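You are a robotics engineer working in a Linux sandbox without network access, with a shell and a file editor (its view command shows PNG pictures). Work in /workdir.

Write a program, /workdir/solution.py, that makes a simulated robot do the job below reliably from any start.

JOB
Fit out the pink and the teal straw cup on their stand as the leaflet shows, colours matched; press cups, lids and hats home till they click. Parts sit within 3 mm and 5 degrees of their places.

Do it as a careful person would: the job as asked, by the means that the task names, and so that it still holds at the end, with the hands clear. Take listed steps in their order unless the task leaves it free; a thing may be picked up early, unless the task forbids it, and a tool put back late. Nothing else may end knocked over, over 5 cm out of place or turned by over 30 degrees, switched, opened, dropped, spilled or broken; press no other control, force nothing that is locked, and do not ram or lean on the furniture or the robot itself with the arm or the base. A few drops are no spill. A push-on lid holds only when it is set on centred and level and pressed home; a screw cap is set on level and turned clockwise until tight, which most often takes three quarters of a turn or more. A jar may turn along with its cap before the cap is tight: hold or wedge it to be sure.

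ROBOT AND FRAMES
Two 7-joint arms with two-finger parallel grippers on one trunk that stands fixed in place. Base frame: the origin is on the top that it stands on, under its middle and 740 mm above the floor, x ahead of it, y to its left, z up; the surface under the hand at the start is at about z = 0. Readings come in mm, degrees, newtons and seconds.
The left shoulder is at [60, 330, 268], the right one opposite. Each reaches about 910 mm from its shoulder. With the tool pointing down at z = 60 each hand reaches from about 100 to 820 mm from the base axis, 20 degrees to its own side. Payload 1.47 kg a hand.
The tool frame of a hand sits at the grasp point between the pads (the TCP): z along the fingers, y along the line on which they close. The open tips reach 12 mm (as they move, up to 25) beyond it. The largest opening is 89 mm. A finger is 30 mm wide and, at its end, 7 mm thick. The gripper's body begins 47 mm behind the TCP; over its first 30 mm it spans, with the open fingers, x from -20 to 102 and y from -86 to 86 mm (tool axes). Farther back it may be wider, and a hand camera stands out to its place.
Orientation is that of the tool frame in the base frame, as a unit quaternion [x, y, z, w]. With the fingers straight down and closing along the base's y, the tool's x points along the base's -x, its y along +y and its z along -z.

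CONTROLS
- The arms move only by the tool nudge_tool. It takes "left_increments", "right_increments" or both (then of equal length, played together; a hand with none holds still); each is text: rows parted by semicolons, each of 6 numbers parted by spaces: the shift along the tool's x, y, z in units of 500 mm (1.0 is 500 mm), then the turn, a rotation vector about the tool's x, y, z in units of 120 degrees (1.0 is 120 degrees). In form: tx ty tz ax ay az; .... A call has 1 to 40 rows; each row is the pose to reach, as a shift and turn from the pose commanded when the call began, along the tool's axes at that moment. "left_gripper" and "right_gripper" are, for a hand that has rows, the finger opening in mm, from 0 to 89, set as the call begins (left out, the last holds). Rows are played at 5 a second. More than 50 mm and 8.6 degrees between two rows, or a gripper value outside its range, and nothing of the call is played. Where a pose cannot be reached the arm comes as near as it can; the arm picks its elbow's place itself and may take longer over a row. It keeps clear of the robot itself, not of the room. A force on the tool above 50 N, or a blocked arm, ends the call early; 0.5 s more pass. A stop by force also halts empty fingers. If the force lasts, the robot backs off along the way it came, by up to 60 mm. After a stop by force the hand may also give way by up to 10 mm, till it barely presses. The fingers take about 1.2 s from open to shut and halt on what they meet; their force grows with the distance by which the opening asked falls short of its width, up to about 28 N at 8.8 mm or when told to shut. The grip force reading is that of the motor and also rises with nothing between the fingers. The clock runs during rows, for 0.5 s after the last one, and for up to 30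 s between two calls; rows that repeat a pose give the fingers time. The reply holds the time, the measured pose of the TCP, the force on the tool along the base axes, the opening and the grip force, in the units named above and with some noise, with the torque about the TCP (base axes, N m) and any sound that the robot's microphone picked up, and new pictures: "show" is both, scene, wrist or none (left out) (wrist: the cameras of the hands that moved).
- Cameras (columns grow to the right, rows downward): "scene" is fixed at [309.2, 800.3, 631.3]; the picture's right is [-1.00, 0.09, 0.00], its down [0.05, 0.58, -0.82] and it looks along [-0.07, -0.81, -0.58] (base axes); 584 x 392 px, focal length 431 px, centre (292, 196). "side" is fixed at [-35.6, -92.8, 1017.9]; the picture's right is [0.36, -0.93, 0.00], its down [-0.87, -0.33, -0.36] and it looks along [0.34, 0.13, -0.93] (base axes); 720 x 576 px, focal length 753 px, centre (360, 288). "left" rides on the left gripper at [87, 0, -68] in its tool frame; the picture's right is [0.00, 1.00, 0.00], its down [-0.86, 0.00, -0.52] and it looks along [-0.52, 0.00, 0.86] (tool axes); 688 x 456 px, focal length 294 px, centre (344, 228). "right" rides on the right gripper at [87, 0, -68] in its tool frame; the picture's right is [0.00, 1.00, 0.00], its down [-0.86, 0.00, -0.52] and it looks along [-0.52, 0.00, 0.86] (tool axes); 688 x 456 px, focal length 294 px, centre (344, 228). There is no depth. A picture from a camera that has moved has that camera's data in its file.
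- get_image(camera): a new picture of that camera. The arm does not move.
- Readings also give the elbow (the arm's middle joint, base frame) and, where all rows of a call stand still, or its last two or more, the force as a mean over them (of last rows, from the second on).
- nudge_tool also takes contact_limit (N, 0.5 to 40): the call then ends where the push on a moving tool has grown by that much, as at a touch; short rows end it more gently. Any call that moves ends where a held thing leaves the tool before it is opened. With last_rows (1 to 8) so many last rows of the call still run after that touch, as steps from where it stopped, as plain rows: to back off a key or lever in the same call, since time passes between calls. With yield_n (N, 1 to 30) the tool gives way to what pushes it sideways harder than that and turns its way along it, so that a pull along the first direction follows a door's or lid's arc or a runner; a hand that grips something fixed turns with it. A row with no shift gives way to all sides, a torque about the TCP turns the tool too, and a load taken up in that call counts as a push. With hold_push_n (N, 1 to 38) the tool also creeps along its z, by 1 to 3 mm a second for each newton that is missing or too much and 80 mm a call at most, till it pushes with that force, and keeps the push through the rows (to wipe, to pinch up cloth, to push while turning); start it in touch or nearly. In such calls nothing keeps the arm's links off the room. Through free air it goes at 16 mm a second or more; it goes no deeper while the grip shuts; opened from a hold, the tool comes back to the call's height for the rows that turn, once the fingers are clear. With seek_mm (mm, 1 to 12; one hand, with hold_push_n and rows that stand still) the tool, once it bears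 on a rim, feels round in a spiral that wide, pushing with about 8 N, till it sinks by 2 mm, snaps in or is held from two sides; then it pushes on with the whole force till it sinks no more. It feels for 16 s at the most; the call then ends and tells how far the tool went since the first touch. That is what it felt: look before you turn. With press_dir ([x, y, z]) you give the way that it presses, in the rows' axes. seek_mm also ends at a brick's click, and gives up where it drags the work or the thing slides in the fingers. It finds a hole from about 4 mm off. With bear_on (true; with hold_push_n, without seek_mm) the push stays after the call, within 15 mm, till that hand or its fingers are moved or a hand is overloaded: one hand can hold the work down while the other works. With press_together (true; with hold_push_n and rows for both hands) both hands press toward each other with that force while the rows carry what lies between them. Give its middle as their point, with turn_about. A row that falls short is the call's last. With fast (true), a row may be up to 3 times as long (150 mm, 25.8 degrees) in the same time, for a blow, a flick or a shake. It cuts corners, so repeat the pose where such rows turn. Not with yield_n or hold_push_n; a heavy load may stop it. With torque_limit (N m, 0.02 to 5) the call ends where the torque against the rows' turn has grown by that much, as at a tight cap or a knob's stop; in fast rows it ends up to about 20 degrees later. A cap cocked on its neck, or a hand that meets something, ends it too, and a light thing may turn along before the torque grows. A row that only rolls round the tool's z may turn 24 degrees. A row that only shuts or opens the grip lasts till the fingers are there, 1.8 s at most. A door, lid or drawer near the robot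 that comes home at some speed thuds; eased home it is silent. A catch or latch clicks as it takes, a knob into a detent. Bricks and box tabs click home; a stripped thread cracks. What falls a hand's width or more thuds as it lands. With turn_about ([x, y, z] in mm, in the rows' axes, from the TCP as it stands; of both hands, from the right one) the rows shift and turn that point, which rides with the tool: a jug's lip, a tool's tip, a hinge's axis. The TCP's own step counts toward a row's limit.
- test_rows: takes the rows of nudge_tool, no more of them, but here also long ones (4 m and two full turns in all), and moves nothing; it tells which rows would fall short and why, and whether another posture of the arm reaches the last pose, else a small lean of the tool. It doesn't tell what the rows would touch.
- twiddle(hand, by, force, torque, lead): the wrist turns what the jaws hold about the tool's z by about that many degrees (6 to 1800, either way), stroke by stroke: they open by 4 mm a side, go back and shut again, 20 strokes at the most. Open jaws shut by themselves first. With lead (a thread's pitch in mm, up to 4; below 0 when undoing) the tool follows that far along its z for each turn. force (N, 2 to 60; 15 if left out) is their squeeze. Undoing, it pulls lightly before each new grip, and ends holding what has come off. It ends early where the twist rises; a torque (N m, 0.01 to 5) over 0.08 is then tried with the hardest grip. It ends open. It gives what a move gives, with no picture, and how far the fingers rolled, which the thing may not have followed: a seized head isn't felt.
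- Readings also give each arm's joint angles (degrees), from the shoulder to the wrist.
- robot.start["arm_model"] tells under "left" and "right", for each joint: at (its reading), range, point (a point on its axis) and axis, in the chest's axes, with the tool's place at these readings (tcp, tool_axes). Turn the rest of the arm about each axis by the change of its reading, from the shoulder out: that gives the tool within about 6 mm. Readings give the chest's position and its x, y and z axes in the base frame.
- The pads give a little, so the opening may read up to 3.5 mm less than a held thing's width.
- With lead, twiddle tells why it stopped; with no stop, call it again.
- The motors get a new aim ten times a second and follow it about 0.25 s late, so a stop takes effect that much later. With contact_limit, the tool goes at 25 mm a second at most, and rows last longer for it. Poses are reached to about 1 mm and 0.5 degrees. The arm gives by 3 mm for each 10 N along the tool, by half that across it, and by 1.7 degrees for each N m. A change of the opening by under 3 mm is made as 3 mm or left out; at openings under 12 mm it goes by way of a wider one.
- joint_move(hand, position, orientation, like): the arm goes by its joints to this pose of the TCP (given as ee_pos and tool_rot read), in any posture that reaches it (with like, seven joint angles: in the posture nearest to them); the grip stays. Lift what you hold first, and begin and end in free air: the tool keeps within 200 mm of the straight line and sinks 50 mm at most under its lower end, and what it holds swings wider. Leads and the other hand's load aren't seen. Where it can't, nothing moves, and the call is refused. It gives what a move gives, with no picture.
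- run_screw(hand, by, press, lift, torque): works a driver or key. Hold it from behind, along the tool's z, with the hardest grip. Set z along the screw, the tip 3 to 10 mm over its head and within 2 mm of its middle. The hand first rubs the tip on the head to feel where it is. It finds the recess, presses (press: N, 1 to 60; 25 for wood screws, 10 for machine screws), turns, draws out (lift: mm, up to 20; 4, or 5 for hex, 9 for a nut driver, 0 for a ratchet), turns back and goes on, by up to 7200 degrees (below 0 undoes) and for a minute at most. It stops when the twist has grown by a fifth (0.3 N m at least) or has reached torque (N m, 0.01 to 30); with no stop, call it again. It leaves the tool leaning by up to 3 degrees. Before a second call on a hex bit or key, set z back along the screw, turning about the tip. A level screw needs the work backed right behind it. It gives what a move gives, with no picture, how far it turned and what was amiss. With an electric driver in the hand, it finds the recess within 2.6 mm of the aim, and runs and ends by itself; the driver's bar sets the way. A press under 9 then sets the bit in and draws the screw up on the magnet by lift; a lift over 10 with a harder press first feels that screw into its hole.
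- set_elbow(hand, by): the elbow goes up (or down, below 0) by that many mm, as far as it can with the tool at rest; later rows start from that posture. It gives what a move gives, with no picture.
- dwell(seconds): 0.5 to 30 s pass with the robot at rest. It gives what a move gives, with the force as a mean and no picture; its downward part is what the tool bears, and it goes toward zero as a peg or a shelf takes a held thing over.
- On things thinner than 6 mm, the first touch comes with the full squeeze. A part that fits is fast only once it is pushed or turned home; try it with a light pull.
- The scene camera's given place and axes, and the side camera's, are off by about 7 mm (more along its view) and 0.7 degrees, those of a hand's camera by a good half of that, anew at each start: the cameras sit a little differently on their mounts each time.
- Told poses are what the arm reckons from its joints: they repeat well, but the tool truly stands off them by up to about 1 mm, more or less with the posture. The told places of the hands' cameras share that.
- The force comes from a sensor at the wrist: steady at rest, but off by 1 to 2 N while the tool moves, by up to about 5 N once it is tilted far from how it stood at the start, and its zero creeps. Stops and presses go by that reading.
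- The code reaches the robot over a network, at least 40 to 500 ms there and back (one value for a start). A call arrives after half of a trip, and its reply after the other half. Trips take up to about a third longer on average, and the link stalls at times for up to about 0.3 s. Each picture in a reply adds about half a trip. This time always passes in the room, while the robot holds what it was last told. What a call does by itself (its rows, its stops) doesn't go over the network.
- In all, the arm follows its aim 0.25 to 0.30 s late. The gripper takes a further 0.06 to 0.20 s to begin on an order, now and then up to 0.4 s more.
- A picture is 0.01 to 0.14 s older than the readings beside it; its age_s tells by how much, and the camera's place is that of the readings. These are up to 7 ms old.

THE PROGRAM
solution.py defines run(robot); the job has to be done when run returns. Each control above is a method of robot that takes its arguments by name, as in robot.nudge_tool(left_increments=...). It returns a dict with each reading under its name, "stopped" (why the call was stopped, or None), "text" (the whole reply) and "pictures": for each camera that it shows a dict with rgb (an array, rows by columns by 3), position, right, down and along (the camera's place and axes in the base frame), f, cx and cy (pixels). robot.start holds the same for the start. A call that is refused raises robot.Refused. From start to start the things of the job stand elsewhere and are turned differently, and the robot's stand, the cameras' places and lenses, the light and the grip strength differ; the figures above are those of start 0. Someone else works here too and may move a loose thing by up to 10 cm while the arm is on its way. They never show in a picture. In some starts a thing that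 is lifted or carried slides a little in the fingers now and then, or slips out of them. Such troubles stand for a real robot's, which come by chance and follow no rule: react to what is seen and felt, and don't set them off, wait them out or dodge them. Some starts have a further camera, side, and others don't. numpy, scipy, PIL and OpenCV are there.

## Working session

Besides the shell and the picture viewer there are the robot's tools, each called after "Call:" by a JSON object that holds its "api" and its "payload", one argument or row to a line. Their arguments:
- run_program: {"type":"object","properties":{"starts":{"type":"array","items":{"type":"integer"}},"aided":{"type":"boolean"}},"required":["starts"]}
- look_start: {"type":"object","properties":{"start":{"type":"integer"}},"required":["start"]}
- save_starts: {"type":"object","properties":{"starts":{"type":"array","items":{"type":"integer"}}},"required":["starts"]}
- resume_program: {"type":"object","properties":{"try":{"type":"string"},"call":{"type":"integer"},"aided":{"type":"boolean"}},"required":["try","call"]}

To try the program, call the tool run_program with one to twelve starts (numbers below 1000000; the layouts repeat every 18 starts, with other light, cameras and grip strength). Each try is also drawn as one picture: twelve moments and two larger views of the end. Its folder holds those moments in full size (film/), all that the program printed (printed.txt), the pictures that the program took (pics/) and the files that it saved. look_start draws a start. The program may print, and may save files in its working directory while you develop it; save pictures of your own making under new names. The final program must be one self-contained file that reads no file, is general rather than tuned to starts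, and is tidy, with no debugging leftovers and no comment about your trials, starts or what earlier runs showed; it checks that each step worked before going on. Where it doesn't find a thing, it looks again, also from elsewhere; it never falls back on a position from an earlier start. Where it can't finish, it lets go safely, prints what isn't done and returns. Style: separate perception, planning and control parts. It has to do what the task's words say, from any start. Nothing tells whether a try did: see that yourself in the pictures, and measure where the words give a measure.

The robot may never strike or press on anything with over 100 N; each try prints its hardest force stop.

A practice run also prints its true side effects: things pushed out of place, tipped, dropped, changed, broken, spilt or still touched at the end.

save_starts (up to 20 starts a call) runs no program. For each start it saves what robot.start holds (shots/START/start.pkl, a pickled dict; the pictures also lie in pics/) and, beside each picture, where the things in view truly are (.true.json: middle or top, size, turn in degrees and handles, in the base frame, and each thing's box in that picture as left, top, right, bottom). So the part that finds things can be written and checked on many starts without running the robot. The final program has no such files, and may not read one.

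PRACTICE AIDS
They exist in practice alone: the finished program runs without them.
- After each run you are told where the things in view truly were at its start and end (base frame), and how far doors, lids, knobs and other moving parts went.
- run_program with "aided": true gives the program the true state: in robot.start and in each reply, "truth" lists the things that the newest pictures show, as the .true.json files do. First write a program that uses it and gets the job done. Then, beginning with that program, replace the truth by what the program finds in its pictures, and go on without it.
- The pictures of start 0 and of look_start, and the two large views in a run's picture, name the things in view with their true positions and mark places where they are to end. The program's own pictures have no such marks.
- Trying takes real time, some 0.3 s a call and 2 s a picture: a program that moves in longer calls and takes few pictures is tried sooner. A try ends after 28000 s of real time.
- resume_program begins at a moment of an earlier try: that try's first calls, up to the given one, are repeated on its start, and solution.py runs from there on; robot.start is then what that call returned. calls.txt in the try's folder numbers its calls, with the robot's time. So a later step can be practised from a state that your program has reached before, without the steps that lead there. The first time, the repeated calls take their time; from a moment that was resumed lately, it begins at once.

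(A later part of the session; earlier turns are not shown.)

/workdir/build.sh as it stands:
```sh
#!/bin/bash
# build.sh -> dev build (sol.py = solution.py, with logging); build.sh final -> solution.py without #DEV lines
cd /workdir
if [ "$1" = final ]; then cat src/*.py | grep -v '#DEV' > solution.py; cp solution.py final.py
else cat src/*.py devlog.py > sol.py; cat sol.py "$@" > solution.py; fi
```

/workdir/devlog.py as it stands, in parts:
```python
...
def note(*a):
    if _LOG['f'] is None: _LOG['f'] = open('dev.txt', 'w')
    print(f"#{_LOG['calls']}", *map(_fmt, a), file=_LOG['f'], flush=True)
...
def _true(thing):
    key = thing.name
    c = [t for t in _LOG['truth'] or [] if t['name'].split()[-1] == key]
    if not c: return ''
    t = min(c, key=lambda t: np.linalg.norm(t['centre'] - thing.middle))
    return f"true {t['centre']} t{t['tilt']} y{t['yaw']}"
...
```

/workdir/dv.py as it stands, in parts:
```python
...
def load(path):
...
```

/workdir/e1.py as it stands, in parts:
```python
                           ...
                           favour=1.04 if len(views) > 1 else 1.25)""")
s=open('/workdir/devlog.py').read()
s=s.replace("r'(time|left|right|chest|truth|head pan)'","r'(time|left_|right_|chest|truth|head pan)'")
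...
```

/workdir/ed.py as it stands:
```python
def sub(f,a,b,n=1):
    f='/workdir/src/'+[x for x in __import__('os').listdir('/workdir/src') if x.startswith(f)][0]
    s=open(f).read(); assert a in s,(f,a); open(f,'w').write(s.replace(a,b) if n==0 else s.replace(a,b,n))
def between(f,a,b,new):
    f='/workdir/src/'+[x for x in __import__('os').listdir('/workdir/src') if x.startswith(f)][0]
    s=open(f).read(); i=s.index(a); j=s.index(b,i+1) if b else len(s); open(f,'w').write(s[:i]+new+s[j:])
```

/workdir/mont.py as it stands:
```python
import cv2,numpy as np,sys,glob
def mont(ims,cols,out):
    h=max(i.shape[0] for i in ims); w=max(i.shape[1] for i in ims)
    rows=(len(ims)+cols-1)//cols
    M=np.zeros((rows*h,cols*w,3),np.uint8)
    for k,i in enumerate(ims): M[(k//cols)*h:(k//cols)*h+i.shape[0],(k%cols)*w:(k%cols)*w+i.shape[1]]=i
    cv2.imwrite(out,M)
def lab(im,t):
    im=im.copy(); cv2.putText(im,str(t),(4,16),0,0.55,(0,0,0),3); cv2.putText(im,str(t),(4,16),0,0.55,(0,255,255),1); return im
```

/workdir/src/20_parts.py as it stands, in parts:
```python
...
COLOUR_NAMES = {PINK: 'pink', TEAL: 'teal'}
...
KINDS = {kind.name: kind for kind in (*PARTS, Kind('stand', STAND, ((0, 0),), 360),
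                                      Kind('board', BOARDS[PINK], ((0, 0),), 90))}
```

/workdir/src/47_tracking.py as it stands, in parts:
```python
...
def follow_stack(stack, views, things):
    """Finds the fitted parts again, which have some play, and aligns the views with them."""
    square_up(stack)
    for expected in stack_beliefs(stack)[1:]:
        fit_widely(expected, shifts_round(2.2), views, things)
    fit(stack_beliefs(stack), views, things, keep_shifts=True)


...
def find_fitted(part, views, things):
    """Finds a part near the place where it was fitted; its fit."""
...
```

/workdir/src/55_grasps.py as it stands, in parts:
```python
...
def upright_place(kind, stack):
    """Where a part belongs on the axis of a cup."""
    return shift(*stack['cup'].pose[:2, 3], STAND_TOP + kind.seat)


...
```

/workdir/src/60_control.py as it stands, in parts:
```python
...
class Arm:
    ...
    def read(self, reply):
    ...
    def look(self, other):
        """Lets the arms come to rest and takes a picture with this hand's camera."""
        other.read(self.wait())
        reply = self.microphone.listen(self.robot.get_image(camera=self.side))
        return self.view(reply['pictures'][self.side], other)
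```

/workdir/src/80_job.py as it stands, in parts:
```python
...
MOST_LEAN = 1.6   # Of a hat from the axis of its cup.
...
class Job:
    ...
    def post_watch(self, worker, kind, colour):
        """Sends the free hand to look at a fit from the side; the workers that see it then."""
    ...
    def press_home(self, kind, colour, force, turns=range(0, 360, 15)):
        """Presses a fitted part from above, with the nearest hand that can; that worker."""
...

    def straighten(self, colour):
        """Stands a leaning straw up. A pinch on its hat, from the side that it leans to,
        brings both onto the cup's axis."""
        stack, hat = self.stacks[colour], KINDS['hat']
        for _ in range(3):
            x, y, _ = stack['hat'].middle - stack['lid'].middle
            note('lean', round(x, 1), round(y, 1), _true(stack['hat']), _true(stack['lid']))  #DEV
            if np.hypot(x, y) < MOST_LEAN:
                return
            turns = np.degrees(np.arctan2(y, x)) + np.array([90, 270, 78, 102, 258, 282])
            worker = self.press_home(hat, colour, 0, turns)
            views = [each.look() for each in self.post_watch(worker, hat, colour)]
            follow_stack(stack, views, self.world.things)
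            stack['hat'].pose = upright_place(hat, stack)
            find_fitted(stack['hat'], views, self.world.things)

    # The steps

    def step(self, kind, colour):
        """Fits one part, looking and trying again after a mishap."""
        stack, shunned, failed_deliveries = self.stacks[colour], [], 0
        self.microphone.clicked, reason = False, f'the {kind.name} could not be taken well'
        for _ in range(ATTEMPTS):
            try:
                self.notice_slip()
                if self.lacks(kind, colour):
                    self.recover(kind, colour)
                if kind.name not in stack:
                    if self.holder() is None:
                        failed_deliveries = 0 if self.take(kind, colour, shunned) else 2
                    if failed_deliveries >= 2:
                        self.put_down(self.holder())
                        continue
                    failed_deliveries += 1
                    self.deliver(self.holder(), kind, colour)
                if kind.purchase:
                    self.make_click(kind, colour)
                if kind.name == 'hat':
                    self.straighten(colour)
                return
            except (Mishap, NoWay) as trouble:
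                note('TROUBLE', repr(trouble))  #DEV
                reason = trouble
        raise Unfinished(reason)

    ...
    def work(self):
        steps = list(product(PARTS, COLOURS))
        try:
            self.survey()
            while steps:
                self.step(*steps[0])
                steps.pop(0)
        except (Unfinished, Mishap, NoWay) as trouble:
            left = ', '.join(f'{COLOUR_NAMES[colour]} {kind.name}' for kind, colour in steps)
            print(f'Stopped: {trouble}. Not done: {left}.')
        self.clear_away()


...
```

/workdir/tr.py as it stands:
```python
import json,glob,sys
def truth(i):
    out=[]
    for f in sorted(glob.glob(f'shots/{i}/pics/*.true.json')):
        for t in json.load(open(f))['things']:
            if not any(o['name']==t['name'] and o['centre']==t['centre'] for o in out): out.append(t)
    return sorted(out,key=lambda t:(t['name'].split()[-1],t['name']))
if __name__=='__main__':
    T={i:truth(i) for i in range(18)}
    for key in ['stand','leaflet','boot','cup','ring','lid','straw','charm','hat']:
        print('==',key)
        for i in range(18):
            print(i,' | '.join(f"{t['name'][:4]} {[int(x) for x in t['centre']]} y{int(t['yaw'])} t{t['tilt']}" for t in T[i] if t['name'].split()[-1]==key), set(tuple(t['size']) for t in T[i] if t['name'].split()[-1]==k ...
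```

```bash
cd /workdir && python3 - <<'EOF'
from ed import *
between('80','    def straighten(self, colour):','    # The steps','''    def straighten(self, colour):
        """Stands a leaning straw up. A pinch on its hat, from the side that it leans to,
        brings both onto the cup's axis."""
        stack, hat = self.stacks[colour], KINDS['hat']
        for tries_left in range(3, -1, -1):
            x, y, _ = stack['hat'].middle - stack['lid'].middle
            note('lean', round(x, 1), round(y, 1), _true(stack['hat']), _true(stack['lid']))  #DEV
            if np.hypot(x, y) < MOST_LEAN:
                return
            if not tries_left:
                break
            turns = np.degrees(np.arctan2(y, x)) + np.array([90, 270, 78, 102, 258, 282])
            worker = self.press_home(hat, colour, 0, turns)
            views = [each.look() for each in self.post_watch(worker, hat, colour)]
            follow_stack(stack, views, self.world.things)
            stack['hat'].pose = upright_place(hat, stack)
            find_fitted(stack['hat'], views, self.world.things)
        print(f'The {COLOUR_NAMES[colour]} hat stays {np.hypot(x, y):.1f} mm off its axis.')

''')
sub('80','''            except (Mishap, NoWay) as trouble:
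                note('TROUBLE', repr(trouble))  #DEV''','''            except (Mishap, NoWay, self.robot.Refused) as trouble:
                note('TROUBLE', repr(trouble))  #DEV''')
sub('80','''            except (Mishap, NoWay) as trouble:
                print(f'While clearing away: {trouble}.')''','''            except Exception as trouble:
                note_trace()  #DEV
                print(f'While clearing away: {trouble}.')''')
sub('80','''        except (Unfinished, Mishap, NoWay) as trouble:
''','''        except Exception as trouble:
            note_trace()  #DEV
''')
s=open('devlog.py').read()
s+='''def note_trace():
    import traceback; note('FAILED', traceback.format_exc())
'''
open('devlog.py','w').write(s)
EOF
grep -n "def run_views" -A8 dv.py; sed -n '/def work/,$p' src/80_job.py
```

```text
49:def run_views(run):
50-    d=glob.glob(f'runs/*{run}*')[0]; return d,{v['call']:v for v in pickle.load(open(d+'/views.pkl','rb'))}
51-def get_view(run,call,lenses=None):
52-    d,R=run_views(run); r=R[call]
53-    f=[x for x in sorted(glob.glob(f'{d}/pics/*.png'),key=lambda x:int(x.split('/')[-1].split('_')[0])) if '/000_' not in x][list(R).index(call)-len(R)]
54-    rgb=cv2.cvtColor(cv2.imread(f),cv2.COLOR_BGR2RGB)
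55-    lens=Lens(r['error'] if lenses is None else lenses[r['side']],r['gains'])
56-    v=View({'rgb':rgb,'f':294.1,'cx':344.,'cy':228.},lens,r['tool'],r['screens']); v.raw=rgb; v.side=r['side']; v.truth=r['truth']
57-    things=[Thing(n,BOARDS[c] if n=='board' else LEAFLET if n=='leaflet' else KINDS[n].shape,p,c,g) for n,c,p,g in r['things']]
    def workers_near(self, point):
        """The workers that may reach for a point, the nearer first."""
        workers = [self.left, self.right] if point[1] > 20 else [self.right, self.left]
        return workers if abs(point[1]) < 260 else workers[:1]

    def holder(self):
        return next((each for each in self.workers.values() if each.arm.load is not None), None)

    def loose(self):
        """The parts that are neither fitted nor held."""
        fitted = [thing for stack in self.stacks.values() for thing in stack.values()]
        return [thing for kind in PARTS for thing in self.world.named(kind.name)
                if thing not in fitted and thing.grip is None]

    # Finding things

    def tour(self, near=None):
        """Pictures from above: of the whole table, or of the part of it near a point."""
        stops = next(self.tours)
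        if near is not None:
            nearest = sorted(stops, key=lambda stop: np.hypot(*(near[:2] - stop[1:])))[:5]
            stops = [stop for stop in stops if stop in nearest]
        views, holder = [], self.holder()
        for side, x, y in stops:
            worker = self.helper_of(holder) if holder else self.workers[side]
            try:
                worker.open_up()
                if self.stand is not None or abs(worker.other.pose[1, 3] - y) < 260:
                    self.helper_of(worker).park()
                views.append(worker.look_down(x, y))
            except NoWay:
                continue
        return views

    def survey(self):
        """Finds the room, the lenses, the stand and the parts."""
        world, links = self.world, self.right.arm.link_spheres()
        world.right_wall = min(world.right_wall, (links[:, 1] - links[:, 3]).min() - 5)
        views = [worker.arm.view(self.robot.start['pictures'][side], worker.other)
                 for side, worker in self.workers.items()]
        fingers = [calibrate_on_fingers(view) for view in views]
        for _ in TOURS:
            views += self.tour()
            leaflet = find_leaflet(views)
            world.things = [leaflet] if leaflet else []
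            central = sorted(views, key=lambda view: abs(view.camera[1, 3]))
            self.stand = find_stand(central[:3], world.things)
            if self.stand is not None:
                break
        else:
            raise Unfinished('the stand was not found')
        calibrate([self.stand], views, fingers)
        world.things.append(self.stand)
        self.stacks = {colour: {'stand': self.stand} for colour in COLOURS}
        found = self.search(views)
        calibrate([self.stand] + found, views, fingers)
        for thing in found + self.search(views):
            steady(thing)
        for _ in TOURS:
            if self.missing():
                self.review()
        wall = find_right_wall(views)
        note('wall', wall, world.right_wall)  #DEV
        if wall is not None:
            world.right_wall = min(world.right_wall, wall + WALL_MARGIN)
        world.safe_height = 125.0

    def missing(self):
        wanted = list(WANTED)
        for thing in self.world.things:
            for want in ((thing.name, thing.colour), (thing.name, None)):
                if want in wanted:
                    wanted.remove(want)
                    break
        return wanted

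    def search(self, views):
        """Looks in the views for all that the world lacks; what it finds."""
        wanted = self.missing()
        found = find_parts(wanted, views, self.world.things)
        found = [seat_board(thing, found + self.loose()) if thing.name == 'board' else thing
                 for thing in found]
        self.world.things += found
        for thing in found:
            if thing.name == 'straw':
                seat_straw(thing, self.world.named('board'))
        note('search', wanted if len(wanted) < 5 else len(wanted), *(found if len(found) < 5 else [len(found)]))  #DEV
        return found

    def review(self, near=None):
        """Looks the table over and finds again what is no longer where it was; the views."""
        views, things = self.tour(near), self.world.things
        if still_there(self.stand, views, things) is False:
            self.follow_stand(views)
        for part in self.loose():
            if still_there(part, views, things) is False:
                things.remove(part)
        for thing in self.search(views):
            steady(thing)
        return views

    def follow_stand(self, views):
        carried_along = {thing for stack in self.stacks.values() for thing in stack.values()}
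        found = find_stand(views, [each for each in self.world.things if each not in carried_along])
        if found is not None:
            still_there(found, views, [])
            motion = found.pose @ inverse(self.stand.pose)
            for thing in carried_along:
                thing.pose = motion @ thing.pose

    def lacks(self, kind, colour):
        return bool({(kind.name, colour), (kind.name, None)} & set(self.missing()))

    def inspect(self, kind, colour):
        """Views of a part's place from two sides."""
        stack, views = self.stacks[colour], []
        mouth = mouth_of(kind, colour, stack)
        for worker in sorted(self.workers.values(), key=lambda each: each.parked):
            other_eye = views[0].camera[:3, 3] if views else mouth + Z
            self.helper_of(worker).park()
            try:
                worker.open_up()
                worker.go(worker.planner.sidelong(mouth, other_eye, stack.values()))
                views.append(worker.look())
            except NoWay:
                continue
        return views

    def look_in_place(self, kind, colour):
        """Looks whether a lost part has fallen into its place. If it sits right, it stays."""
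        stack, things, clicked = self.stacks[colour], self.world.things, self.microphone.clicked
        views = self.inspect(kind, colour)
        if not views:
            return
        follow_stack(stack, views, things)
        place = place_of(kind, colour, stack)
        part = Thing(kind.name, kind.shape, place, colour)
        found = find_fallen_in(part, views, things)
        note('in place?', part, _true(part), found, clicked)  #DEV
        if found.support > (CLICKED_SUPPORT if clicked else GOOD_SUPPORT):
            things.append(part)
            if clicked or sits_right(part, nearest_turn(kind, place, part.pose)):
                stack[kind.name] = part
                square_up(stack)

    def recover(self, kind, colour):
        """Finds a part that is lost."""
        self.look_in_place(kind, colour)
        for _ in range(2 * len(TOURS)):
            if self.lacks(kind, colour):
                views = self.review()
                strays = find_strays(self.missing(), views, self.world.things)
                note('strays', *strays)  #DEV
                self.world.things += strays
        if self.lacks(kind, colour):
            raise Unfinished(f'the {kind.name} was not found')

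    def part_for(self, kind, colour):
        """The loose part for a step; of two alike, the one on that colour's side."""
        parts = [part for part in self.loose()
                 if part.name == kind.name and (part.colour == colour or kind.name == 'charm')]
        return min(parts, key=lambda part: part.pose[1, 3] * (1 if colour == PINK else -1))

    # Taking a part

    def plan_take(self, part, kind, colour, shunned):
        """Which arm takes the part and how, and whether it can bring it straight to its place.
        If not, the part is first put down anew: in a better pose, or at least on a freer spot."""
        if not kind.period:
            part.pose = level_y(part.pose)
        workers = self.workers_near(part.middle)
        places = turns_of(kind, place_of(kind, colour, self.stacks[colour]))
        options = [(worker, places, kind.entry, kind.pinches) for worker in workers]
        options += [(worker, goals, 0, kind.pinches) for worker in workers
                    for goals in resting_places(self.world, part, worker.arm.side)]
        options += [(worker, as_it_lies(self.world, part, worker.arm.side), 0,
                     makeshift_pinches(part)) for worker in workers]
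        plans = []
        for worker, goals, entry, pinches in options:
            if degrees_between(goals[:, :3, 2], part.pose[:3, 2]).min() > MOST_TURN:
                continue
            self.helper_of(worker).park()
            grasp = best_grasp([GraspPlanner(worker.planner, part, pinch, goals, entry)
                                for pinch in pinches], shunned)
            if grasp is not None:
                plans.append((worker, grasp, goals is places))
                if grasp.cost < RISKY - 4 * len(shunned):
                    break
        return min(plans, key=lambda plan: plan[1].cost, default=None)

    def make_room(self, part):
        """Looks again at a part that cannot be taken, and pushes it clear if it is low."""
        self.review(part.middle)
        if part not in self.world.things or part.middle[2] > 50:
            return
        for worker in self.workers_near(part.middle):
            self.helper_of(worker).park()
            try:
                worker.shove(part)
            except NoWay:
                continue
            self.world.things.remove(part)
            self.review(part.middle)
            return

    def take(self, kind, colour, shunned):
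        """Takes the part for a step; whether it is held so that it can be fitted."""
        part = self.part_for(kind, colour)
        plan = self.plan_take(part, kind, colour, shunned)
        if plan is None:
            self.make_room(part)
            raise NoWay(f'no way to take the {kind.name}')
        worker, grasp, direct = plan
        note_grasp(part, grasp, direct)  #DEV
        planned = part.pose
        shunned.append(grasp)
        worker.open_up(grasp.opening)
        worker.travel([grasp.way])
        views = [worker.look()]
        self.check_round(part, views)
        if not worker.arm.can_follow([grasp.way.tool, planned @ grasp.hold]):
            self.make_room(part)
            raise NoWay(f'the {part.name} is out of reach')
        worker.descend(grasp.way)
        views.append(worker.look())
        verdicts = {still_there(part, each, self.world.things) for each in (views[1:], views)}
        if False in verdicts or True not in verdicts:
            self.review(part.middle)
            raise Mishap(f'the {part.name} is not seen where it was')
        change = twist_between(planned @ grasp.hold, part.pose @ grasp.hold)
        if np.linalg.norm(change[:3]) > 5 or np.linalg.norm(change[3:]) > np.radians(8):
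            shunned.pop()
            raise Mishap(f'the {part.name} has moved')
        self.microphone.clicked = False
        worker.seize(part, grasp)
        shunned.clear()
        return direct

    def check_round(self, part, views):
        """Makes sure that the things near a part are still where the plan has them."""
        for thing in [self.stand] + self.loose():
            if (np.linalg.norm(thing.middle - part.middle) < 220
                    and still_there(thing, views, self.world.things, 0.17) is False):
                self.review(thing.middle)
                raise Mishap(f'the {thing.name} is not where it was')

    def put_down(self, worker):
        """Puts the held part down where it can be taken again."""
        arm, part = worker.arm, worker.arm.load
        self.helper_of(worker).park()
        worker.rise()
        views = [worker.look()]
        follow_slide(part, arm.pose, arm.width, worker.pinch, views, self.world.things)
        way = worker.travel(worker.ways_to_rest())
        worker.descend(way)
        worker.check_load()
        rest = moved(way.tool @ part.grip, -Z * HOVER)
        arm.feel(moved(way.tool, -Z * (HOVER + 6)), TOUCH, 3)
        worker.let_go()
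        part.pose = rest

    # Fitting it

    def deliver(self, worker, kind, colour):
        """Brings the held part to its place, fits it and lets go."""
        arm, part, stack = worker.arm, worker.arm.load, self.stacks[colour]
        self.helper_of(worker).park()
        goals = turns_of(kind, place_of(kind, colour, stack))
        way = worker.travel(worker.deliveries(goals, kind.entry))
        worker.check_load()
        view, glimpsed = worker.look(), replace(part)
        follow_slide(glimpsed, arm.pose, arm.width, worker.pinch, [view],
                     [each for each in self.world.things if each is not part])
        if still_there(replace(self.stand), [view], [each for each in self.world.things
                                                     if each is not self.stand], 0.17) is False:
            self.review(self.stand.middle)
            raise Mishap('the stand is not where it was')
        slid = (way.tool @ part.grip - way.tool @ glimpsed.grip)[2, 3]
        worker.descend(replace(way, tool=moved(way.tool, Z * max(slid, 0))))
        watchers = self.post_watch(worker, kind, colour)
        for last_try in (False, True):
            goal = self.line_up(watchers, kind, colour)
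            if worker.insert(kind, goal, last_try):
                break
        else:
            raise Mishap(f'the {kind.name} does not go in')
        worker.let_go()
        part.pose = goal
        self.check_fitted(part, colour, [each.look() for each in watchers])
        stack[kind.name] = part
        square_up(stack)

    def post_watch(self, worker, kind, colour):
        """Sends the free hand to look at a fit from the side; the workers that see it then."""
        stack, helper, arm = self.stacks[colour], self.helper_of(worker), worker.arm
        depth = 0 if arm.load is None else kind.entry + HOVER
        arm.stroke = np.linspace(-depth, max((worker.high_pose() - arm.aim)[2, 3], 50 - depth), 5)
        try:
            helper.open_up()
            helper.go(helper.planner.sidelong(mouth_of(kind, colour, stack),
                                              (arm.pose @ CAMERA_MOUNT)[:3, 3], stack.values()))
            return [worker, helper]
        except NoWay:
            return [worker]
        finally:
            arm.stroke = (0,)

    def line_up(self, watchers, kind, colour):
        """Sees the held part and its mate together and brings it over its goal; that goal."""
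        worker, stack = watchers[0], self.stacks[colour]
        arm, part = worker.arm, worker.arm.load
        for _ in range(3):
            views = [each.look() for each in watchers]
            worker.check_load()
            if not see_together(part, arm.pose, arm.width, worker.pinch, stack, views,
                                self.world.things):
                raise Mishap(f'the {kind.name} and its place are not as expected')
            goal = nearest_turn(kind, place_of(kind, colour, stack), part.pose)
            error = twist_between(part.pose, goal @ shift(z=kind.entry + HOVER))
            if np.linalg.norm(error[3:]) > np.radians(12):
                raise Mishap(f'the {kind.name} is held askew')
            if np.linalg.norm(error[:2]) < 4 and np.linalg.norm(error[3:]) < np.radians(3):
                break
            arm.glide(worker.tool_for(goal, kind.entry + HOVER), 8)
        return goal

    def check_fitted(self, part, colour, views):
        """Raises a Mishap unless the views show the part at its place. One that has clicked
        only has to be seen there."""
        kind, stack, clicked = KINDS[part.name], self.stacks[colour], self.microphone.clicked
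        follow_stack(stack, views, self.world.things)
        part.pose = place = nearest_turn(kind, place_of(kind, colour, stack), part.pose)
        found = find_fitted(part, views, self.world.things)
        note('result', part, _true(part), 'off', _tw(place, part.pose), found)  #DEV
        if found.refutes(CLICKED_SUPPORT if clicked else LEAST_SUPPORT):
            raise Mishap(f'the {kind.name} is not seen at its place')
        if not clicked and not sits_right(part, place):
            raise Mishap(f'the {kind.name} does not sit right')

    def press_home(self, kind, colour, force, turns=range(0, 360, 15)):
        """Presses a fitted part from above, with the nearest hand that can; that worker."""
        stack = self.stacks[colour]
        place = upright_place(kind, stack)
        for worker in sorted(self.workers.values(), key=lambda each: each.parked):
            self.helper_of(worker).park()
            try:
                worker.poise(kind, place, np.array(turns))
            except NoWay:
                continue
            follow_stack(stack, [worker.look()], self.world.things)
            worker.press(kind, upright_place(kind, stack), force)
            return worker
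        raise NoWay(f'no way to press the {kind.name}')

    def make_click(self, kind, colour):
        """Presses a part harder and harder till it clicks. If it never does, it is not fitted."""
        for force in PRESS_FORCES:
            if not self.microphone.clicked:
                self.press_home(kind, colour, force)
        if not self.microphone.clicked:
            del self.stacks[colour][kind.name]
            raise Mishap(f'the {kind.name} does not click')

    def straighten(self, colour):
        """Stands a leaning straw up. A pinch on its hat, from the side that it leans to,
        brings both onto the cup's axis."""
        stack, hat = self.stacks[colour], KINDS['hat']
        for tries_left in range(3, -1, -1):
            x, y, _ = stack['hat'].middle - stack['lid'].middle
            note('lean', round(x, 1), round(y, 1), _true(stack['hat']), _true(stack['lid']))  #DEV
            if np.hypot(x, y) < MOST_LEAN:
                return
            if not tries_left:
                break
            turns = np.degrees(np.arctan2(y, x)) + np.array([90, 270, 78, 102, 258, 282])
            worker = self.press_home(hat, colour, 0, turns)
            views = [each.look() for each in self.post_watch(worker, hat, colour)]
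            follow_stack(stack, views, self.world.things)
            stack['hat'].pose = upright_place(hat, stack)
            find_fitted(stack['hat'], views, self.world.things)
        print(f'The {COLOUR_NAMES[colour]} hat stays {np.hypot(x, y):.1f} mm off its axis.')

    # The steps

    def step(self, kind, colour):
        """Fits one part, looking and trying again after a mishap."""
        stack, shunned, failed_deliveries = self.stacks[colour], [], 0
        self.microphone.clicked, reason = False, f'the {kind.name} could not be taken well'
        for _ in range(ATTEMPTS):
            try:
                self.notice_slip()
                if self.lacks(kind, colour):
                    self.recover(kind, colour)
                if kind.name not in stack:
                    if self.holder() is None:
                        failed_deliveries = 0 if self.take(kind, colour, shunned) else 2
                    if failed_deliveries >= 2:
                        self.put_down(self.holder())
                        continue
                    failed_deliveries += 1
                    self.deliver(self.holder(), kind, colour)
                if kind.purchase:
                    self.make_click(kind, colour)
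                if kind.name == 'hat':
                    self.straighten(colour)
                return
            except (Mishap, NoWay, self.robot.Refused) as trouble:
                note('TROUBLE', repr(trouble))  #DEV
                reason = trouble
        raise Unfinished(reason)

    def notice_slip(self):
        """A part that has left the fingers is lost."""
        worker = self.holder()
        if worker is not None and not worker.still_holds():
            self.world.things.remove(worker.arm.load)
            worker.forget_load()

    def clear_away(self):
        """Puts down what is held and takes the hands away from the work."""
        for worker in sorted(self.workers.values(), key=lambda each: each.arm.load is None):
            try:
                if worker.arm.load is not None and worker.still_holds():
                    self.put_down(worker)
                worker.park()
            except Exception as trouble:
                note_trace()  #DEV
                print(f'While clearing away: {trouble}.')

    def work(self):
        steps = list(product(PARTS, COLOURS))
        try:
            self.survey()
            while steps:
                self.step(*steps[0])
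                steps.pop(0)
        except Exception as trouble:
            note_trace()  #DEV
            left = ', '.join(f'{COLOUR_NAMES[colour]} {kind.name}' for kind, colour in steps)
            print(f'Stopped: {trouble}. Not done: {left}.')
        self.clear_away()


def run(robot):
    robot = Recorder(robot)  #DEV
    if guarded(Job(robot).work): return  #DEV
    Job(robot).work()
```

```bash
cd /workdir && python3 - <<'EOF'
s=open('dv.py').read()
s=s.replace("""return d,{v['call']:v for v in pickle.load(open(d+'/views.pkl','rb'))}""","""return d,{v['call']:dict(v,things=[('ring' if t[0]=='handles' else t[0],*t[1:]) for t in v['things']]) for v in pickle.load(open(d+'/views.pkl','rb'))}""")
open('dv.py','w').write(s)
EOF
./build.sh final && python3 -c "import ast;ast.parse(open('final.py').read())" && awk 'length>100' final.py; ./build.sh && timeout 500 python3 tplan.py 7 | cut -c1-600
```

```text
Traceback (most recent call last):
  File "/workdir/tplan.py", line 31, in <module>
    job=job_of(i); out=[]
  File "/workdir/tplan.py", line 21, in job_of
    job=Job(Fake(i,M)); W=job.world; W.things=world_of(i); W.safe_height=125
                                              ~~~~~~~~^^^
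  File "/workdir/tplan.py", line 9, in world_of
    x=from_truth(t)
  File "/workdir/dv.py", line 19, in from_truth
    sh=getattr(M,KN[k]); col=PINK if 'pink' in t['name'] else TEAL if 'teal' in t['name'] else None
AttributeError: module 'sol' has no attribute 'HANDLES'
```

```bash
cd /workdir && sed -i "s/'HANDLES'/'RING'/" dv.py && timeout 500 python3 tplan.py 7 | cut -c1-700
```

```text
7 bootp:r c3.9 p22 w60 z18  19s | boott:l c5.4 p30 w60 z20  25s | cupp:r c3.7 p15 w54 z56  23s | cupt:l c11.4 p75 w54 z60  26s | ringp:r c5.4 p0 w58 z48  7s | ringt:l c5.8 p0 w58 z48  9s | lidp:r c3.0 p8 w57 z7  2s | lidt:l c3.7 p22 w57 z11  7s | strawp:r c1.7 p0 w8 z133  1s | strawt:l c2.1 p0 w8 z133  1s | charmp:r c7.4 p15 w38 z-1  3s | charmt:l c10.3 p22 w38 z-1  18s | hatp:r c7.0 p75 w19 z-9  6s | hatt:l c11.5 p45 w19 z-5  5s
```

Call:
{"api": "run_program", "payload": {
  "starts": [367,373,362,360,361,365,366,368,371],
  "aided": true
}}

```text
start 367: the program ran to its end; ended at 1359 s after 716 calls; force stops 0; side effects: none; picture: runs/033_start367/film.png
truly, at the start (base frame, mm): white cup stand middle [231.0, 37.0, 13.0], turned -161.0 degrees; pink cup boot middle [183.0, -136.0, 21.0], turned 11.0 degrees; pink handle ring middle [376.0, -170.0, 40.0], turned -89.0 degrees; pink straw middle [383.0, -310.0, 91.0], turned -89.0 degrees; snowflake charm middle [202.0, -222.0, 21.0], turned -89.0 degrees; teal cup boot middle [193.0, 255.0, 21.0], turned -90.0 degrees; teal handle ring middle [363.0, 280.0, 40.0], turned -90.0 degrees; teal straw middle [368.0, 420.0, 91.0], turned -90.0 degrees; snowflake charm middle [188.0, 330.0, 21.0], turned -90.0 degrees; pink glitter cup middle [297.0, -296.0, 66.0], turned -89.0 degrees; pink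 cup lid middle [286.0, -191.0, 17.0], turned -89.0 degrees; pink straw hat middle [242.0, -274.0, 16.0], turned 91.0 degrees; teal glitter cup middle [279.0, 378.0, 35.0], turned -54.0 degrees; teal cup lid middle [273.0, 300.0, 17.0], turned -90.0 degrees; teal straw hat middle [144.0, 406.0, 7.0], turned 138.0 degrees; leaflet middle [553.0, -3.0, 133.0], turned -88.0 degrees
truly, at the end (base frame, mm): white cup stand middle [231.0, 37.0, 13.0], turned -161.0 degrees; pink cup boot middle [295.0, 60.0, 29.0], turned -28.0 degrees; pink handle ring middle [295.0, 60.0, 100.0], turned 20.0 degrees; pink straw middle [295.0, 60.0, 113.0], turned -40.0 degrees; snowflake charm middle [295.0, 60.0, 149.0], turned -100.0 degrees; teal cup boot middle [167.0, 14.0, 29.0], turned -56.0 degrees; teal handle ring middle [167.0, 14.0, 100.0], turned -161.0 degrees; teal straw middle [167.0, 15.0, 113.0], turned 178.0 degrees; snowflake charm middle [167.0, 14.0, 149.0], turned -161.0 degrees; pink glitter cup middle [295.0, 60.0, 78.0], turned -24.0 degrees; pink cup lid middle [295.0, 60.0, 136.0], turned -85.0 degrees; pink straw hat middle [295.0, 60.0, 199.0], turned -51.0 degrees; teal glitter cup middle [167.0, 14.0, 78.0], turned -7.0 degrees; teal cup lid middle [167.0, 14.0, 136.0], turned -144.0 degrees; teal straw hat middle [167.0, 14.0, 199.0], turned -38.0 degrees; pink parts board middle [292.0, -221.0, 32.0], turned -89.0 degrees
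The teal hat stays 2.5 mm off its axis.

start 373: the program ran to its end; ended at 1237 s after 675 calls; force stops 0; side effects: none; picture: runs/033_start373/film.png
truly, at the start (base frame, mm): white cup stand middle [300.0, -4.0, 13.0], turned 176.0 degrees; pink cup boot middle [224.0, -174.0, 21.0], turned -122.0 degrees; pink handle ring middle [418.0, -227.0, 40.0], turned -98.0 degrees; pink straw middle [404.0, -367.0, 91.0], turned -98.0 degrees; snowflake charm middle [238.0, -253.0, 21.0], turned -98.0 degrees; teal cup boot middle [259.0, 198.0, 21.0], turned -86.0 degrees; teal handle ring middle [427.0, 234.0, 40.0], turned -86.0 degrees; teal straw middle [423.0, 374.0, 91.0], turned -86.0 degrees; snowflake charm middle [250.0, 273.0, 21.0], turned -86.0 degrees; pink glitter cup middle [301.0, -327.0, 35.0], turned -36.0 degrees; pink cup lid middle [327.0, -235.0, 17.0], turned -98.0 degrees; pink straw hat middle [228.0, -327.0, 22.0], turned -98.0 degrees; teal glitter cup middle [340.0, 353.0, 66.0], turned -86.0 degrees; teal cup lid middle [336.0, 248.0, 17.0], turned -86.0 degrees; teal straw hat middle [205.0, 353.0, 14.0], turned 79.0 degrees; pink parts board middle [327.0, -265.0, 32.0], turned -98.0 degrees
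truly, at the end (base frame, mm): white cup stand middle [300.0, -4.0, 13.0], turned 176.0 degrees; pink cup boot middle [368.0, -10.0, 29.0], turned -141.0 degrees; pink handle ring middle [368.0, -10.0, 100.0], turned -3.0 degrees; pink straw middle [367.0, -11.0, 113.0], turned -45.0 degrees; snowflake charm middle [369.0, -10.0, 149.0], turned -65.0 degrees; teal cup boot middle [233.0, 1.0, 29.0], turned -121.0 degrees; teal handle ring middle [233.0, 1.0, 100.0], turned 175.0 degrees; teal straw middle [233.0, 2.0, 113.0], turned -148.0 degrees; snowflake charm middle [233.0, 1.0, 149.0], turned 178.0 degrees; pink glitter cup middle [368.0, -10.0, 78.0], turned 54.0 degrees; pink cup lid middle [368.0, -10.0, 136.0], turned -41.0 degrees; pink straw hat middle [371.0, -8.0, 199.0], turned -73.0 degrees; teal glitter cup middle [233.0, 1.0, 78.0], turned -148.0 degrees; teal cup lid middle [233.0, 1.0, 136.0], turned -137.0 degrees; teal straw hat middle [233.0, 1.0, 199.0], turned -140.0 degrees; pink parts board middle [327.0, -265.0, 32.0], turned -98.0 degrees

start 362: the program ran to its end; ended at 1250 s after 672 calls; force stops 0; side effects: none; picture: runs/033_start362/film.png
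truly, at the start (base frame, mm): white cup stand middle [345.0, -40.0, 13.0], turned -93.0 degrees; pink cup boot middle [224.0, -189.0, 20.0], turned 157.0 degrees; pink handle ring middle [413.0, -270.0, 40.0], turned -90.0 degrees; pink straw middle [418.0, -410.0, 91.0], turned -90.0 degrees; snowflake charm middle [238.0, -320.0, 21.0], turned -90.0 degrees; teal cup boot middle [207.0, 170.0, 21.0], turned -96.0 degrees; teal handle ring middle [379.0, 177.0, 40.0], turned -96.0 degrees; teal straw middle [398.0, 316.0, 91.0], turned -96.0 degrees; snowflake charm middle [210.0, 245.0, 21.0], turned -96.0 degrees; pink glitter cup middle [297.0, -391.0, 35.0], turned 136.0 degrees; pink cup lid middle [323.0, -290.0, 17.0], turned -90.0 degrees; pink straw hat middle [175.0, -371.0, 7.0], turned -65.0 degrees; teal glitter cup middle [239.0, 326.0, 35.0], turned 108.0 degrees; teal cup lid middle [291.0, 206.0, 17.0], turned -96.0 degrees; teal straw hat middle [257.0, 152.0, 15.0], turned 174.0 degrees; leaflet middle [590.0, -176.0, 133.0], turned -83.0 degrees
truly, at the end (base frame, mm): white cup stand middle [345.0, -40.0, 13.0], turned -93.0 degrees; pink cup boot middle [348.0, 28.0, 29.0], turned 142.0 degrees; pink handle ring middle [348.0, 28.0, 100.0], turned -92.0 degrees; pink straw middle [348.0, 28.0, 113.0], turned -30.0 degrees; snowflake charm middle [348.0, 28.0, 149.0], turned -94.0 degrees; teal cup boot middle [342.0, -109.0, 29.0], turned -55.0 degrees; teal handle ring middle [342.0, -109.0, 100.0], turned 88.0 degrees; teal straw middle [342.0, -108.0, 113.0], turned -162.0 degrees; snowflake charm middle [342.0, -109.0, 149.0], turned 28.0 degrees; pink glitter cup middle [348.0, 28.0, 78.0], turned -119.0 degrees; pink cup lid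 middle [348.0, 28.0, 136.0], turned -62.0 degrees; pink straw hat middle [348.0, 28.0, 199.0], turned 106.0 degrees; teal glitter cup middle [342.0, -109.0, 78.0], turned -153.0 degrees; teal cup lid middle [342.0, -109.0, 136.0], turned -53.0 degrees; teal straw hat middle [342.0, -108.0, 199.0], turned 110.0 degrees; pink parts board middle [328.0, -320.0, 32.0], turned -90.0 degrees

start 360: the program ran to its end; ended at 1315 s after 657 calls; force stops 0; side effects: none; picture: runs/033_start360/film.png
truly, at the start (base frame, mm): white cup stand middle [231.0, 64.0, 13.0], turned 9.0 degrees; pink cup boot middle [151.0, -158.0, 21.0], turned -108.0 degrees; pink handle ring middle [367.0, -218.0, 35.0], turned 74.0 degrees; pink straw middle [365.0, -303.0, 91.0], turned -85.0 degrees; snowflake charm middle [178.0, -229.0, 21.0], turned -85.0 degrees; teal cup boot middle [277.0, 193.0, 19.0], turned -17.0 degrees; teal handle ring middle [363.0, 280.0, 40.0], turned -90.0 degrees; teal straw middle [368.0, 420.0, 91.0], turned -90.0 degrees; snowflake charm middle [188.0, 330.0, 21.0], turned -90.0 degrees; pink glitter cup middle [279.0, -295.0, 66.0], turned -85.0 degrees; pink cup lid middle [260.0, -191.0, 17.0], turned -85.0 degrees; pink straw hat middle [200.0, -284.0, 16.0], turned 16.0 degrees; teal glitter cup middle [283.0, 405.0, 66.0], turned -90.0 degrees; teal cup lid middle [273.0, 300.0, 17.0], turned -90.0 degrees; teal straw hat middle [225.0, 377.0, 15.0], turned 155.0 degrees; leaflet middle [528.0, 26.0, 133.0], turned -90.0 degrees
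truly, at the end (base frame, mm): white cup stand middle [231.0, 64.0, 13.0], turned 9.0 degrees; pink cup boot middle [164.0, 53.0, 29.0], turned -145.0 degrees; pink handle ring middle [164.0, 53.0, 100.0], turned -172.0 degrees; pink straw middle [164.0, 53.0, 113.0], turned 1.0 degrees; snowflake charm middle [164.0, 54.0, 149.0], turned -51.0 degrees; teal cup boot middle [298.0, 75.0, 29.0], turned -37.0 degrees; teal handle ring middle [298.0, 75.0, 100.0], turned -171.0 degrees; teal straw middle [297.0, 75.0, 113.0], turned -160.0 degrees; snowflake charm middle [298.0, 75.0, 149.0], turned -172.0 degrees; pink glitter cup middle [164.0, 53.0, 78.0], turned 75.0 degrees; pink cup lid middle [164.0, 53.0, 136.0], turned 43.0 degrees; pink straw hat middle [166.0, 54.0, 199.0], turned 2.0 degrees; teal glitter cup middle [298.0, 75.0, 78.0], turned -170.0 degrees; teal cup lid middle [298.0, 75.0, 136.0], turned -171.0 degrees; teal straw hat middle [300.0, 73.0, 199.0], turned 19.0 degrees; pink parts board middle [268.0, -221.0, 32.0], turned -85.0 degrees

start 361: the program ran to its end; ended at 423 s after 152 calls; force stops 0; side effects: none; picture: runs/033_start361/film.png
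truly, at the start (base frame, mm): white cup stand middle [328.0, 26.0, 13.0], turned 5.0 degrees; pink cup boot middle [243.0, -145.0, 21.0], turned -90.0 degrees; pink handle ring middle [413.0, -170.0, 40.0], turned -90.0 degrees; pink straw middle [418.0, -310.0, 91.0], turned -90.0 degrees; snowflake charm middle [238.0, -220.0, 21.0], turned -90.0 degrees; teal cup boot middle [219.0, 193.0, 19.0], turned 80.0 degrees; teal handle ring middle [409.0, 276.0, 40.0], turned -91.0 degrees; teal straw middle [416.0, 416.0, 91.0], turned -91.0 degrees; snowflake charm middle [235.0, 330.0, 21.0], turned -91.0 degrees; pink glitter cup middle [333.0, -295.0, 66.0], turned -90.0 degrees; pink cup lid middle [323.0, -190.0, 17.0], turned -90.0 degrees; pink straw hat middle [288.0, -75.0, 7.0], turned -135.0 degrees; teal glitter cup middle [331.0, 403.0, 66.0], turned -91.0 degrees; teal cup lid middle [320.0, 325.0, 17.0], turned 113.0 degrees; teal straw hat middle [263.0, 177.0, 7.0], turned 40.0 degrees; leaflet middle [600.0, 9.0, 133.0], turned -85.0 degrees
truly, at the end (base frame, mm): white cup stand middle [328.0, 26.0, 13.0], turned 5.0 degrees; pink cup boot middle [340.0, -422.0, 30.0], turned 90.0 degrees; pink handle ring middle [413.0, -170.0, 40.0], turned -90.0 degrees; pink straw middle [418.0, -310.0, 91.0], turned -90.0 degrees; snowflake charm middle [238.0, -220.0, 21.0], turned -90.0 degrees; teal cup boot middle [219.0, 193.0, 19.0], turned 80.0 degrees; teal handle ring middle [409.0, 276.0, 40.0], turned -91.0 degrees; teal straw middle [416.0, 416.0, 91.0], turned -91.0 degrees; snowflake charm middle [235.0, 330.0, 21.0], turned -91.0 degrees; pink glitter cup middle [333.0, -295.0, 66.0], turned -90.0 degrees; pink cup lid middle [323.0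, -190.0, 17.0], turned -90.0 degrees; pink straw hat middle [288.0, -75.0, 7.0], turned -135.0 degrees; teal glitter cup middle [331.0, 403.0, 66.0], turned -91.0 degrees; teal cup lid middle [320.0, 325.0, 17.0], turned 113.0 degrees; teal straw hat middle [263.0, 177.0, 7.0], turned 40.0 degrees; pink parts board middle [328.0, -220.0, 32.0], turned -90.0 degrees
Stopped: the boot has moved. Not done: pink boot, teal boot, pink cup, teal cup, pink ring, teal ring, pink lid, teal lid, pink straw, teal straw, pink charm, teal charm, pink hat, teal hat.

start 365: the program ran to its end; ended at 1357 s after 651 calls; force stops 0; side effects: none; picture: runs/033_start365/film.png
truly, at the start (base frame, mm): white cup stand middle [378.0, 102.0, 13.0], turned -92.0 degrees; pink cup boot middle [228.0, -106.0, 21.0], turned 24.0 degrees; pink handle ring middle [410.0, -162.0, 40.0], turned -96.0 degrees; pink straw middle [401.0, -302.0, 91.0], turned -96.0 degrees; snowflake charm middle [231.0, -195.0, 21.0], turned -96.0 degrees; teal cup boot middle [217.0, 454.0, 21.0], turned 32.0 degrees; teal handle ring middle [415.0, 332.0, 40.0], turned -89.0 degrees; teal straw middle [418.0, 472.0, 91.0], turned -89.0 degrees; snowflake charm middle [239.0, 380.0, 21.0], turned -89.0 degrees; pink glitter cup middle [308.0, -250.0, 35.0], turned -179.0 degrees; pink cup lid middle [337.0, -162.0, 17.0], turned 176.0 degrees; pink straw hat middle [207.0, -237.0, 16.0], turned -11.0 degrees; teal glitter cup middle [305.0, 397.0, 35.0], turned 179.0 degrees; teal cup lid middle [244.0, 269.0, 17.0], turned -83.0 degrees; teal straw hat middle [412.0, 430.0, 15.0], turned 4.0 degrees; leaflet middle [602.0, 48.0, 133.0], turned -90.0 degrees
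truly, at the end (base frame, mm): white cup stand middle [378.0, 102.0, 13.0], turned -92.0 degrees; pink cup boot middle [381.0, 170.0, 29.0], turned -68.0 degrees; pink handle ring middle [381.0, 170.0, 100.0], turned 88.0 degrees; pink straw middle [381.0, 169.0, 113.0], turned -22.0 degrees; snowflake charm middle [381.0, 170.0, 149.0], turned -155.0 degrees; teal cup boot middle [376.0, 35.0, 29.0], turned -15.0 degrees; teal handle ring middle [376.0, 35.0, 100.0], turned -91.0 degrees; teal straw middle [376.0, 34.0, 113.0], turned -150.0 degrees; snowflake charm middle [376.0, 35.0, 149.0], turned 87.0 degrees; pink glitter cup middle [381.0, 170.0, 78.0], turned -179.0 degrees; pink cup lid middle [381.0, 170.0, 136.0], turned -141.0 degrees; pink straw hat middle [381.0, 170.0, 199.0], turned -41.0 degrees; teal glitter cup middle [376.0, 35.0, 78.0], turned 50.0 degrees; teal cup lid middle [376.0, 35.0, 136.0], turned -54.0 degrees; teal straw hat middle [376.0, 35.0, 199.0], turned 78.0 degrees; teal parts board middle [329.0, 381.0, 32.0], turned -89.0 degrees

start 366: the program ran to its end; ended at 1126 s after 621 calls; force stops 0; side effects: none; picture: runs/033_start366/film.png
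truly, at the start (base frame, mm): white cup stand middle [327.0, -56.0, 13.0], turned 176.0 degrees; pink cup boot middle [243.0, -195.0, 21.0], turned -90.0 degrees; pink handle ring middle [413.0, -220.0, 40.0], turned -90.0 degrees; pink straw middle [418.0, -360.0, 91.0], turned -90.0 degrees; snowflake charm middle [238.0, -270.0, 21.0], turned -90.0 degrees; teal cup boot middle [258.0, 152.0, 20.0], turned -54.0 degrees; teal handle ring middle [378.0, 161.0, 31.0], turned 17.0 degrees; teal straw middle [383.0, 385.0, 91.0], turned -85.0 degrees; snowflake charm middle [211.0, 280.0, 21.0], turned -85.0 degrees; pink glitter cup middle [333.0, -345.0, 66.0], turned -90.0 degrees; pink cup lid middle [332.0, -219.0, 17.0], turned 119.0 degrees; pink straw hat middle [400.0, -316.0, 16.0], turned 106.0 degrees; teal glitter cup middle [287.0, 335.0, 35.0], turned -69.0 degrees; teal cup lid middle [299.0, 257.0, 17.0], turned -85.0 degrees; teal straw hat middle [397.0, 332.0, 15.0], turned 23.0 degrees; pink parts board middle [328.0, -270.0, 32.0], turned -90.0 degrees
truly, at the end (base frame, mm): white cup stand middle [327.0, -56.0, 13.0], turned 176.0 degrees; pink cup boot middle [394.0, -60.0, 29.0], turned -79.0 degrees; pink handle ring middle [394.0, -60.0, 100.0], turned -4.0 degrees; pink straw middle [394.0, -60.0, 113.0], turned -49.0 degrees; snowflake charm middle [394.0, -60.0, 149.0], turned 56.0 degrees; teal cup boot middle [259.0, -51.0, 29.0], turned -117.0 degrees; teal handle ring middle [260.0, -51.0, 100.0], turned -5.0 degrees; teal straw middle [260.0, -50.0, 113.0], turned -165.0 degrees; snowflake charm middle [260.0, -51.0, 149.0], turned 116.0 degrees; pink glitter cup middle [394.0, -60.0, 78.0], turned -63.0 degrees; pink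 cup lid middle [394.0, -60.0, 136.0], turned 160.0 degrees; pink straw hat middle [394.0, -60.0, 199.0], turned -44.0 degrees; teal glitter cup middle [259.0, -51.0, 78.0], turned 48.0 degrees; teal cup lid middle [259.0, -51.0, 136.0], turned -106.0 degrees; teal straw hat middle [260.0, -50.0, 199.0], turned 47.0 degrees; pink parts board middle [328.0, -270.0, 32.0], turned -90.0 degrees

start 368: the program ran to its end; ended at 1232 s after 704 calls; force stops 0; side effects: none; picture: runs/033_start368/film.png
truly, at the start (base frame, mm): white cup stand middle [286.0, -16.0, 13.0], turned 176.0 degrees; pink cup boot middle [209.0, -252.0, 21.0], turned -89.0 degrees; pink handle ring middle [380.0, -274.0, 40.0], turned -89.0 degrees; pink straw middle [387.0, -414.0, 91.0], turned -89.0 degrees; snowflake charm middle [205.0, -327.0, 21.0], turned -89.0 degrees; teal cup boot middle [196.0, 132.0, 20.0], turned 29.0 degrees; teal handle ring middle [413.0, 180.0, 40.0], turned -90.0 degrees; teal straw middle [418.0, 320.0, 91.0], turned -90.0 degrees; snowflake charm middle [238.0, 230.0, 21.0], turned -90.0 degrees; pink glitter cup middle [293.0, -363.0, 35.0], turned -42.0 degrees; pink cup lid middle [288.0, -244.0, 17.0], turned -14.0 degrees; pink straw hat middle [223.0, -379.0, 16.0], turned 141.0 degrees; teal glitter cup middle [360.0, 305.0, 35.0], turned 168.0 degrees; teal cup lid middle [323.0, 200.0, 17.0], turned -90.0 degrees; teal straw hat middle [215.0, 312.0, 15.0], turned 60.0 degrees; pink parts board middle [295.0, -326.0, 32.0], turned -89.0 degrees
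truly, at the end (base frame, mm): white cup stand middle [286.0, -16.0, 13.0], turned 176.0 degrees; pink cup boot middle [355.0, -21.0, 29.0], turned -78.0 degrees; pink handle ring middle [355.0, -21.0, 100.0], turned -4.0 degrees; pink straw middle [355.0, -22.0, 113.0], turned -17.0 degrees; snowflake charm middle [355.0, -21.0, 149.0], turned -63.0 degrees; teal cup boot middle [219.0, -12.0, 29.0], turned 24.0 degrees; teal handle ring middle [220.0, -12.0, 100.0], turned 176.0 degrees; teal straw middle [220.0, -12.0, 113.0], turned -154.0 degrees; snowflake charm middle [219.0, -12.0, 149.0], turned -63.0 degrees; pink glitter cup middle [355.0, -21.0, 78.0], turned 173.0 degrees; pink cup lid middle [355.0, -21.0, 136.0], turned 13.0 degrees; pink straw hat middle [355.0, -21.0, 199.0], turned -102.0 degrees; teal glitter cup middle [219.0, -12.0, 78.0], turned -22.0 degrees; teal cup lid middle [219.0, -12.0, 136.0], turned -139.0 degrees; teal straw hat middle [219.0, -12.0, 199.0], turned 4.0 degrees; pink parts board middle [295.0, -326.0, 32.0], turned -89.0 degrees

start 371: the program ran to its end; ended at 1241 s after 719 calls; force stops 0; side effects: none; picture: runs/033_start371/film.png
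truly, at the start (base frame, mm): white cup stand middle [274.0, 20.0, 13.0], turned 18.0 degrees; pink cup boot middle [233.0, -188.0, 21.0], turned 145.0 degrees; pink handle ring middle [419.0, -225.0, 40.0], turned -92.0 degrees; pink straw middle [418.0, -365.0, 91.0], turned -92.0 degrees; snowflake charm middle [242.0, -268.0, 21.0], turned -92.0 degrees; teal cup boot middle [259.0, 198.0, 21.0], turned -90.0 degrees; teal handle ring middle [429.0, 223.0, 40.0], turned -90.0 degrees; teal straw middle [435.0, 363.0, 91.0], turned -90.0 degrees; snowflake charm middle [254.0, 273.0, 21.0], turned -90.0 degrees; pink glitter cup middle [333.0, -347.0, 66.0], turned -92.0 degrees; pink cup lid middle [336.0, -219.0, 17.0], turned 10.0 degrees; pink straw hat middle [298.0, -136.0, 11.0], turned 128.0 degrees; teal glitter cup middle [253.0, 339.0, 35.0], turned -47.0 degrees; teal cup lid middle [335.0, 214.0, 17.0], turned -94.0 degrees; teal straw hat middle [439.0, 333.0, 15.0], turned -14.0 degrees; pink parts board middle [331.0, -272.0, 32.0], turned -92.0 degrees
truly, at the end (base frame, mm): white cup stand middle [274.0, 20.0, 13.0], turned 18.0 degrees; pink cup boot middle [210.0, -3.0, 29.0], turned 132.0 degrees; pink handle ring middle [210.0, -3.0, 100.0], turned 18.0 degrees; pink straw middle [210.0, -3.0, 113.0], turned -14.0 degrees; snowflake charm middle [210.0, -3.0, 149.0], turned -41.0 degrees; teal cup boot middle [338.0, 41.0, 29.0], turned -100.0 degrees; teal handle ring middle [338.0, 41.0, 100.0], turned -160.0 degrees; teal straw middle [338.0, 42.0, 113.0], turned -145.0 degrees; snowflake charm middle [338.0, 41.0, 149.0], turned -101.0 degrees; pink glitter cup middle [210.0, -3.0, 78.0], turned -45.0 degrees; pink cup lid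 middle [210.0, -3.0, 136.0], turned 58.0 degrees; pink straw hat middle [210.0, -3.0, 199.0], turned -5.0 degrees; teal glitter cup middle [338.0, 41.0, 78.0], turned -89.0 degrees; teal cup lid middle [338.0, 41.0, 136.0], turned -119.0 degrees; teal straw hat middle [339.0, 41.0, 199.0], turned 115.0 degrees; pink parts board middle [331.0, -271.0, 32.0], turned -93.0 degrees
```

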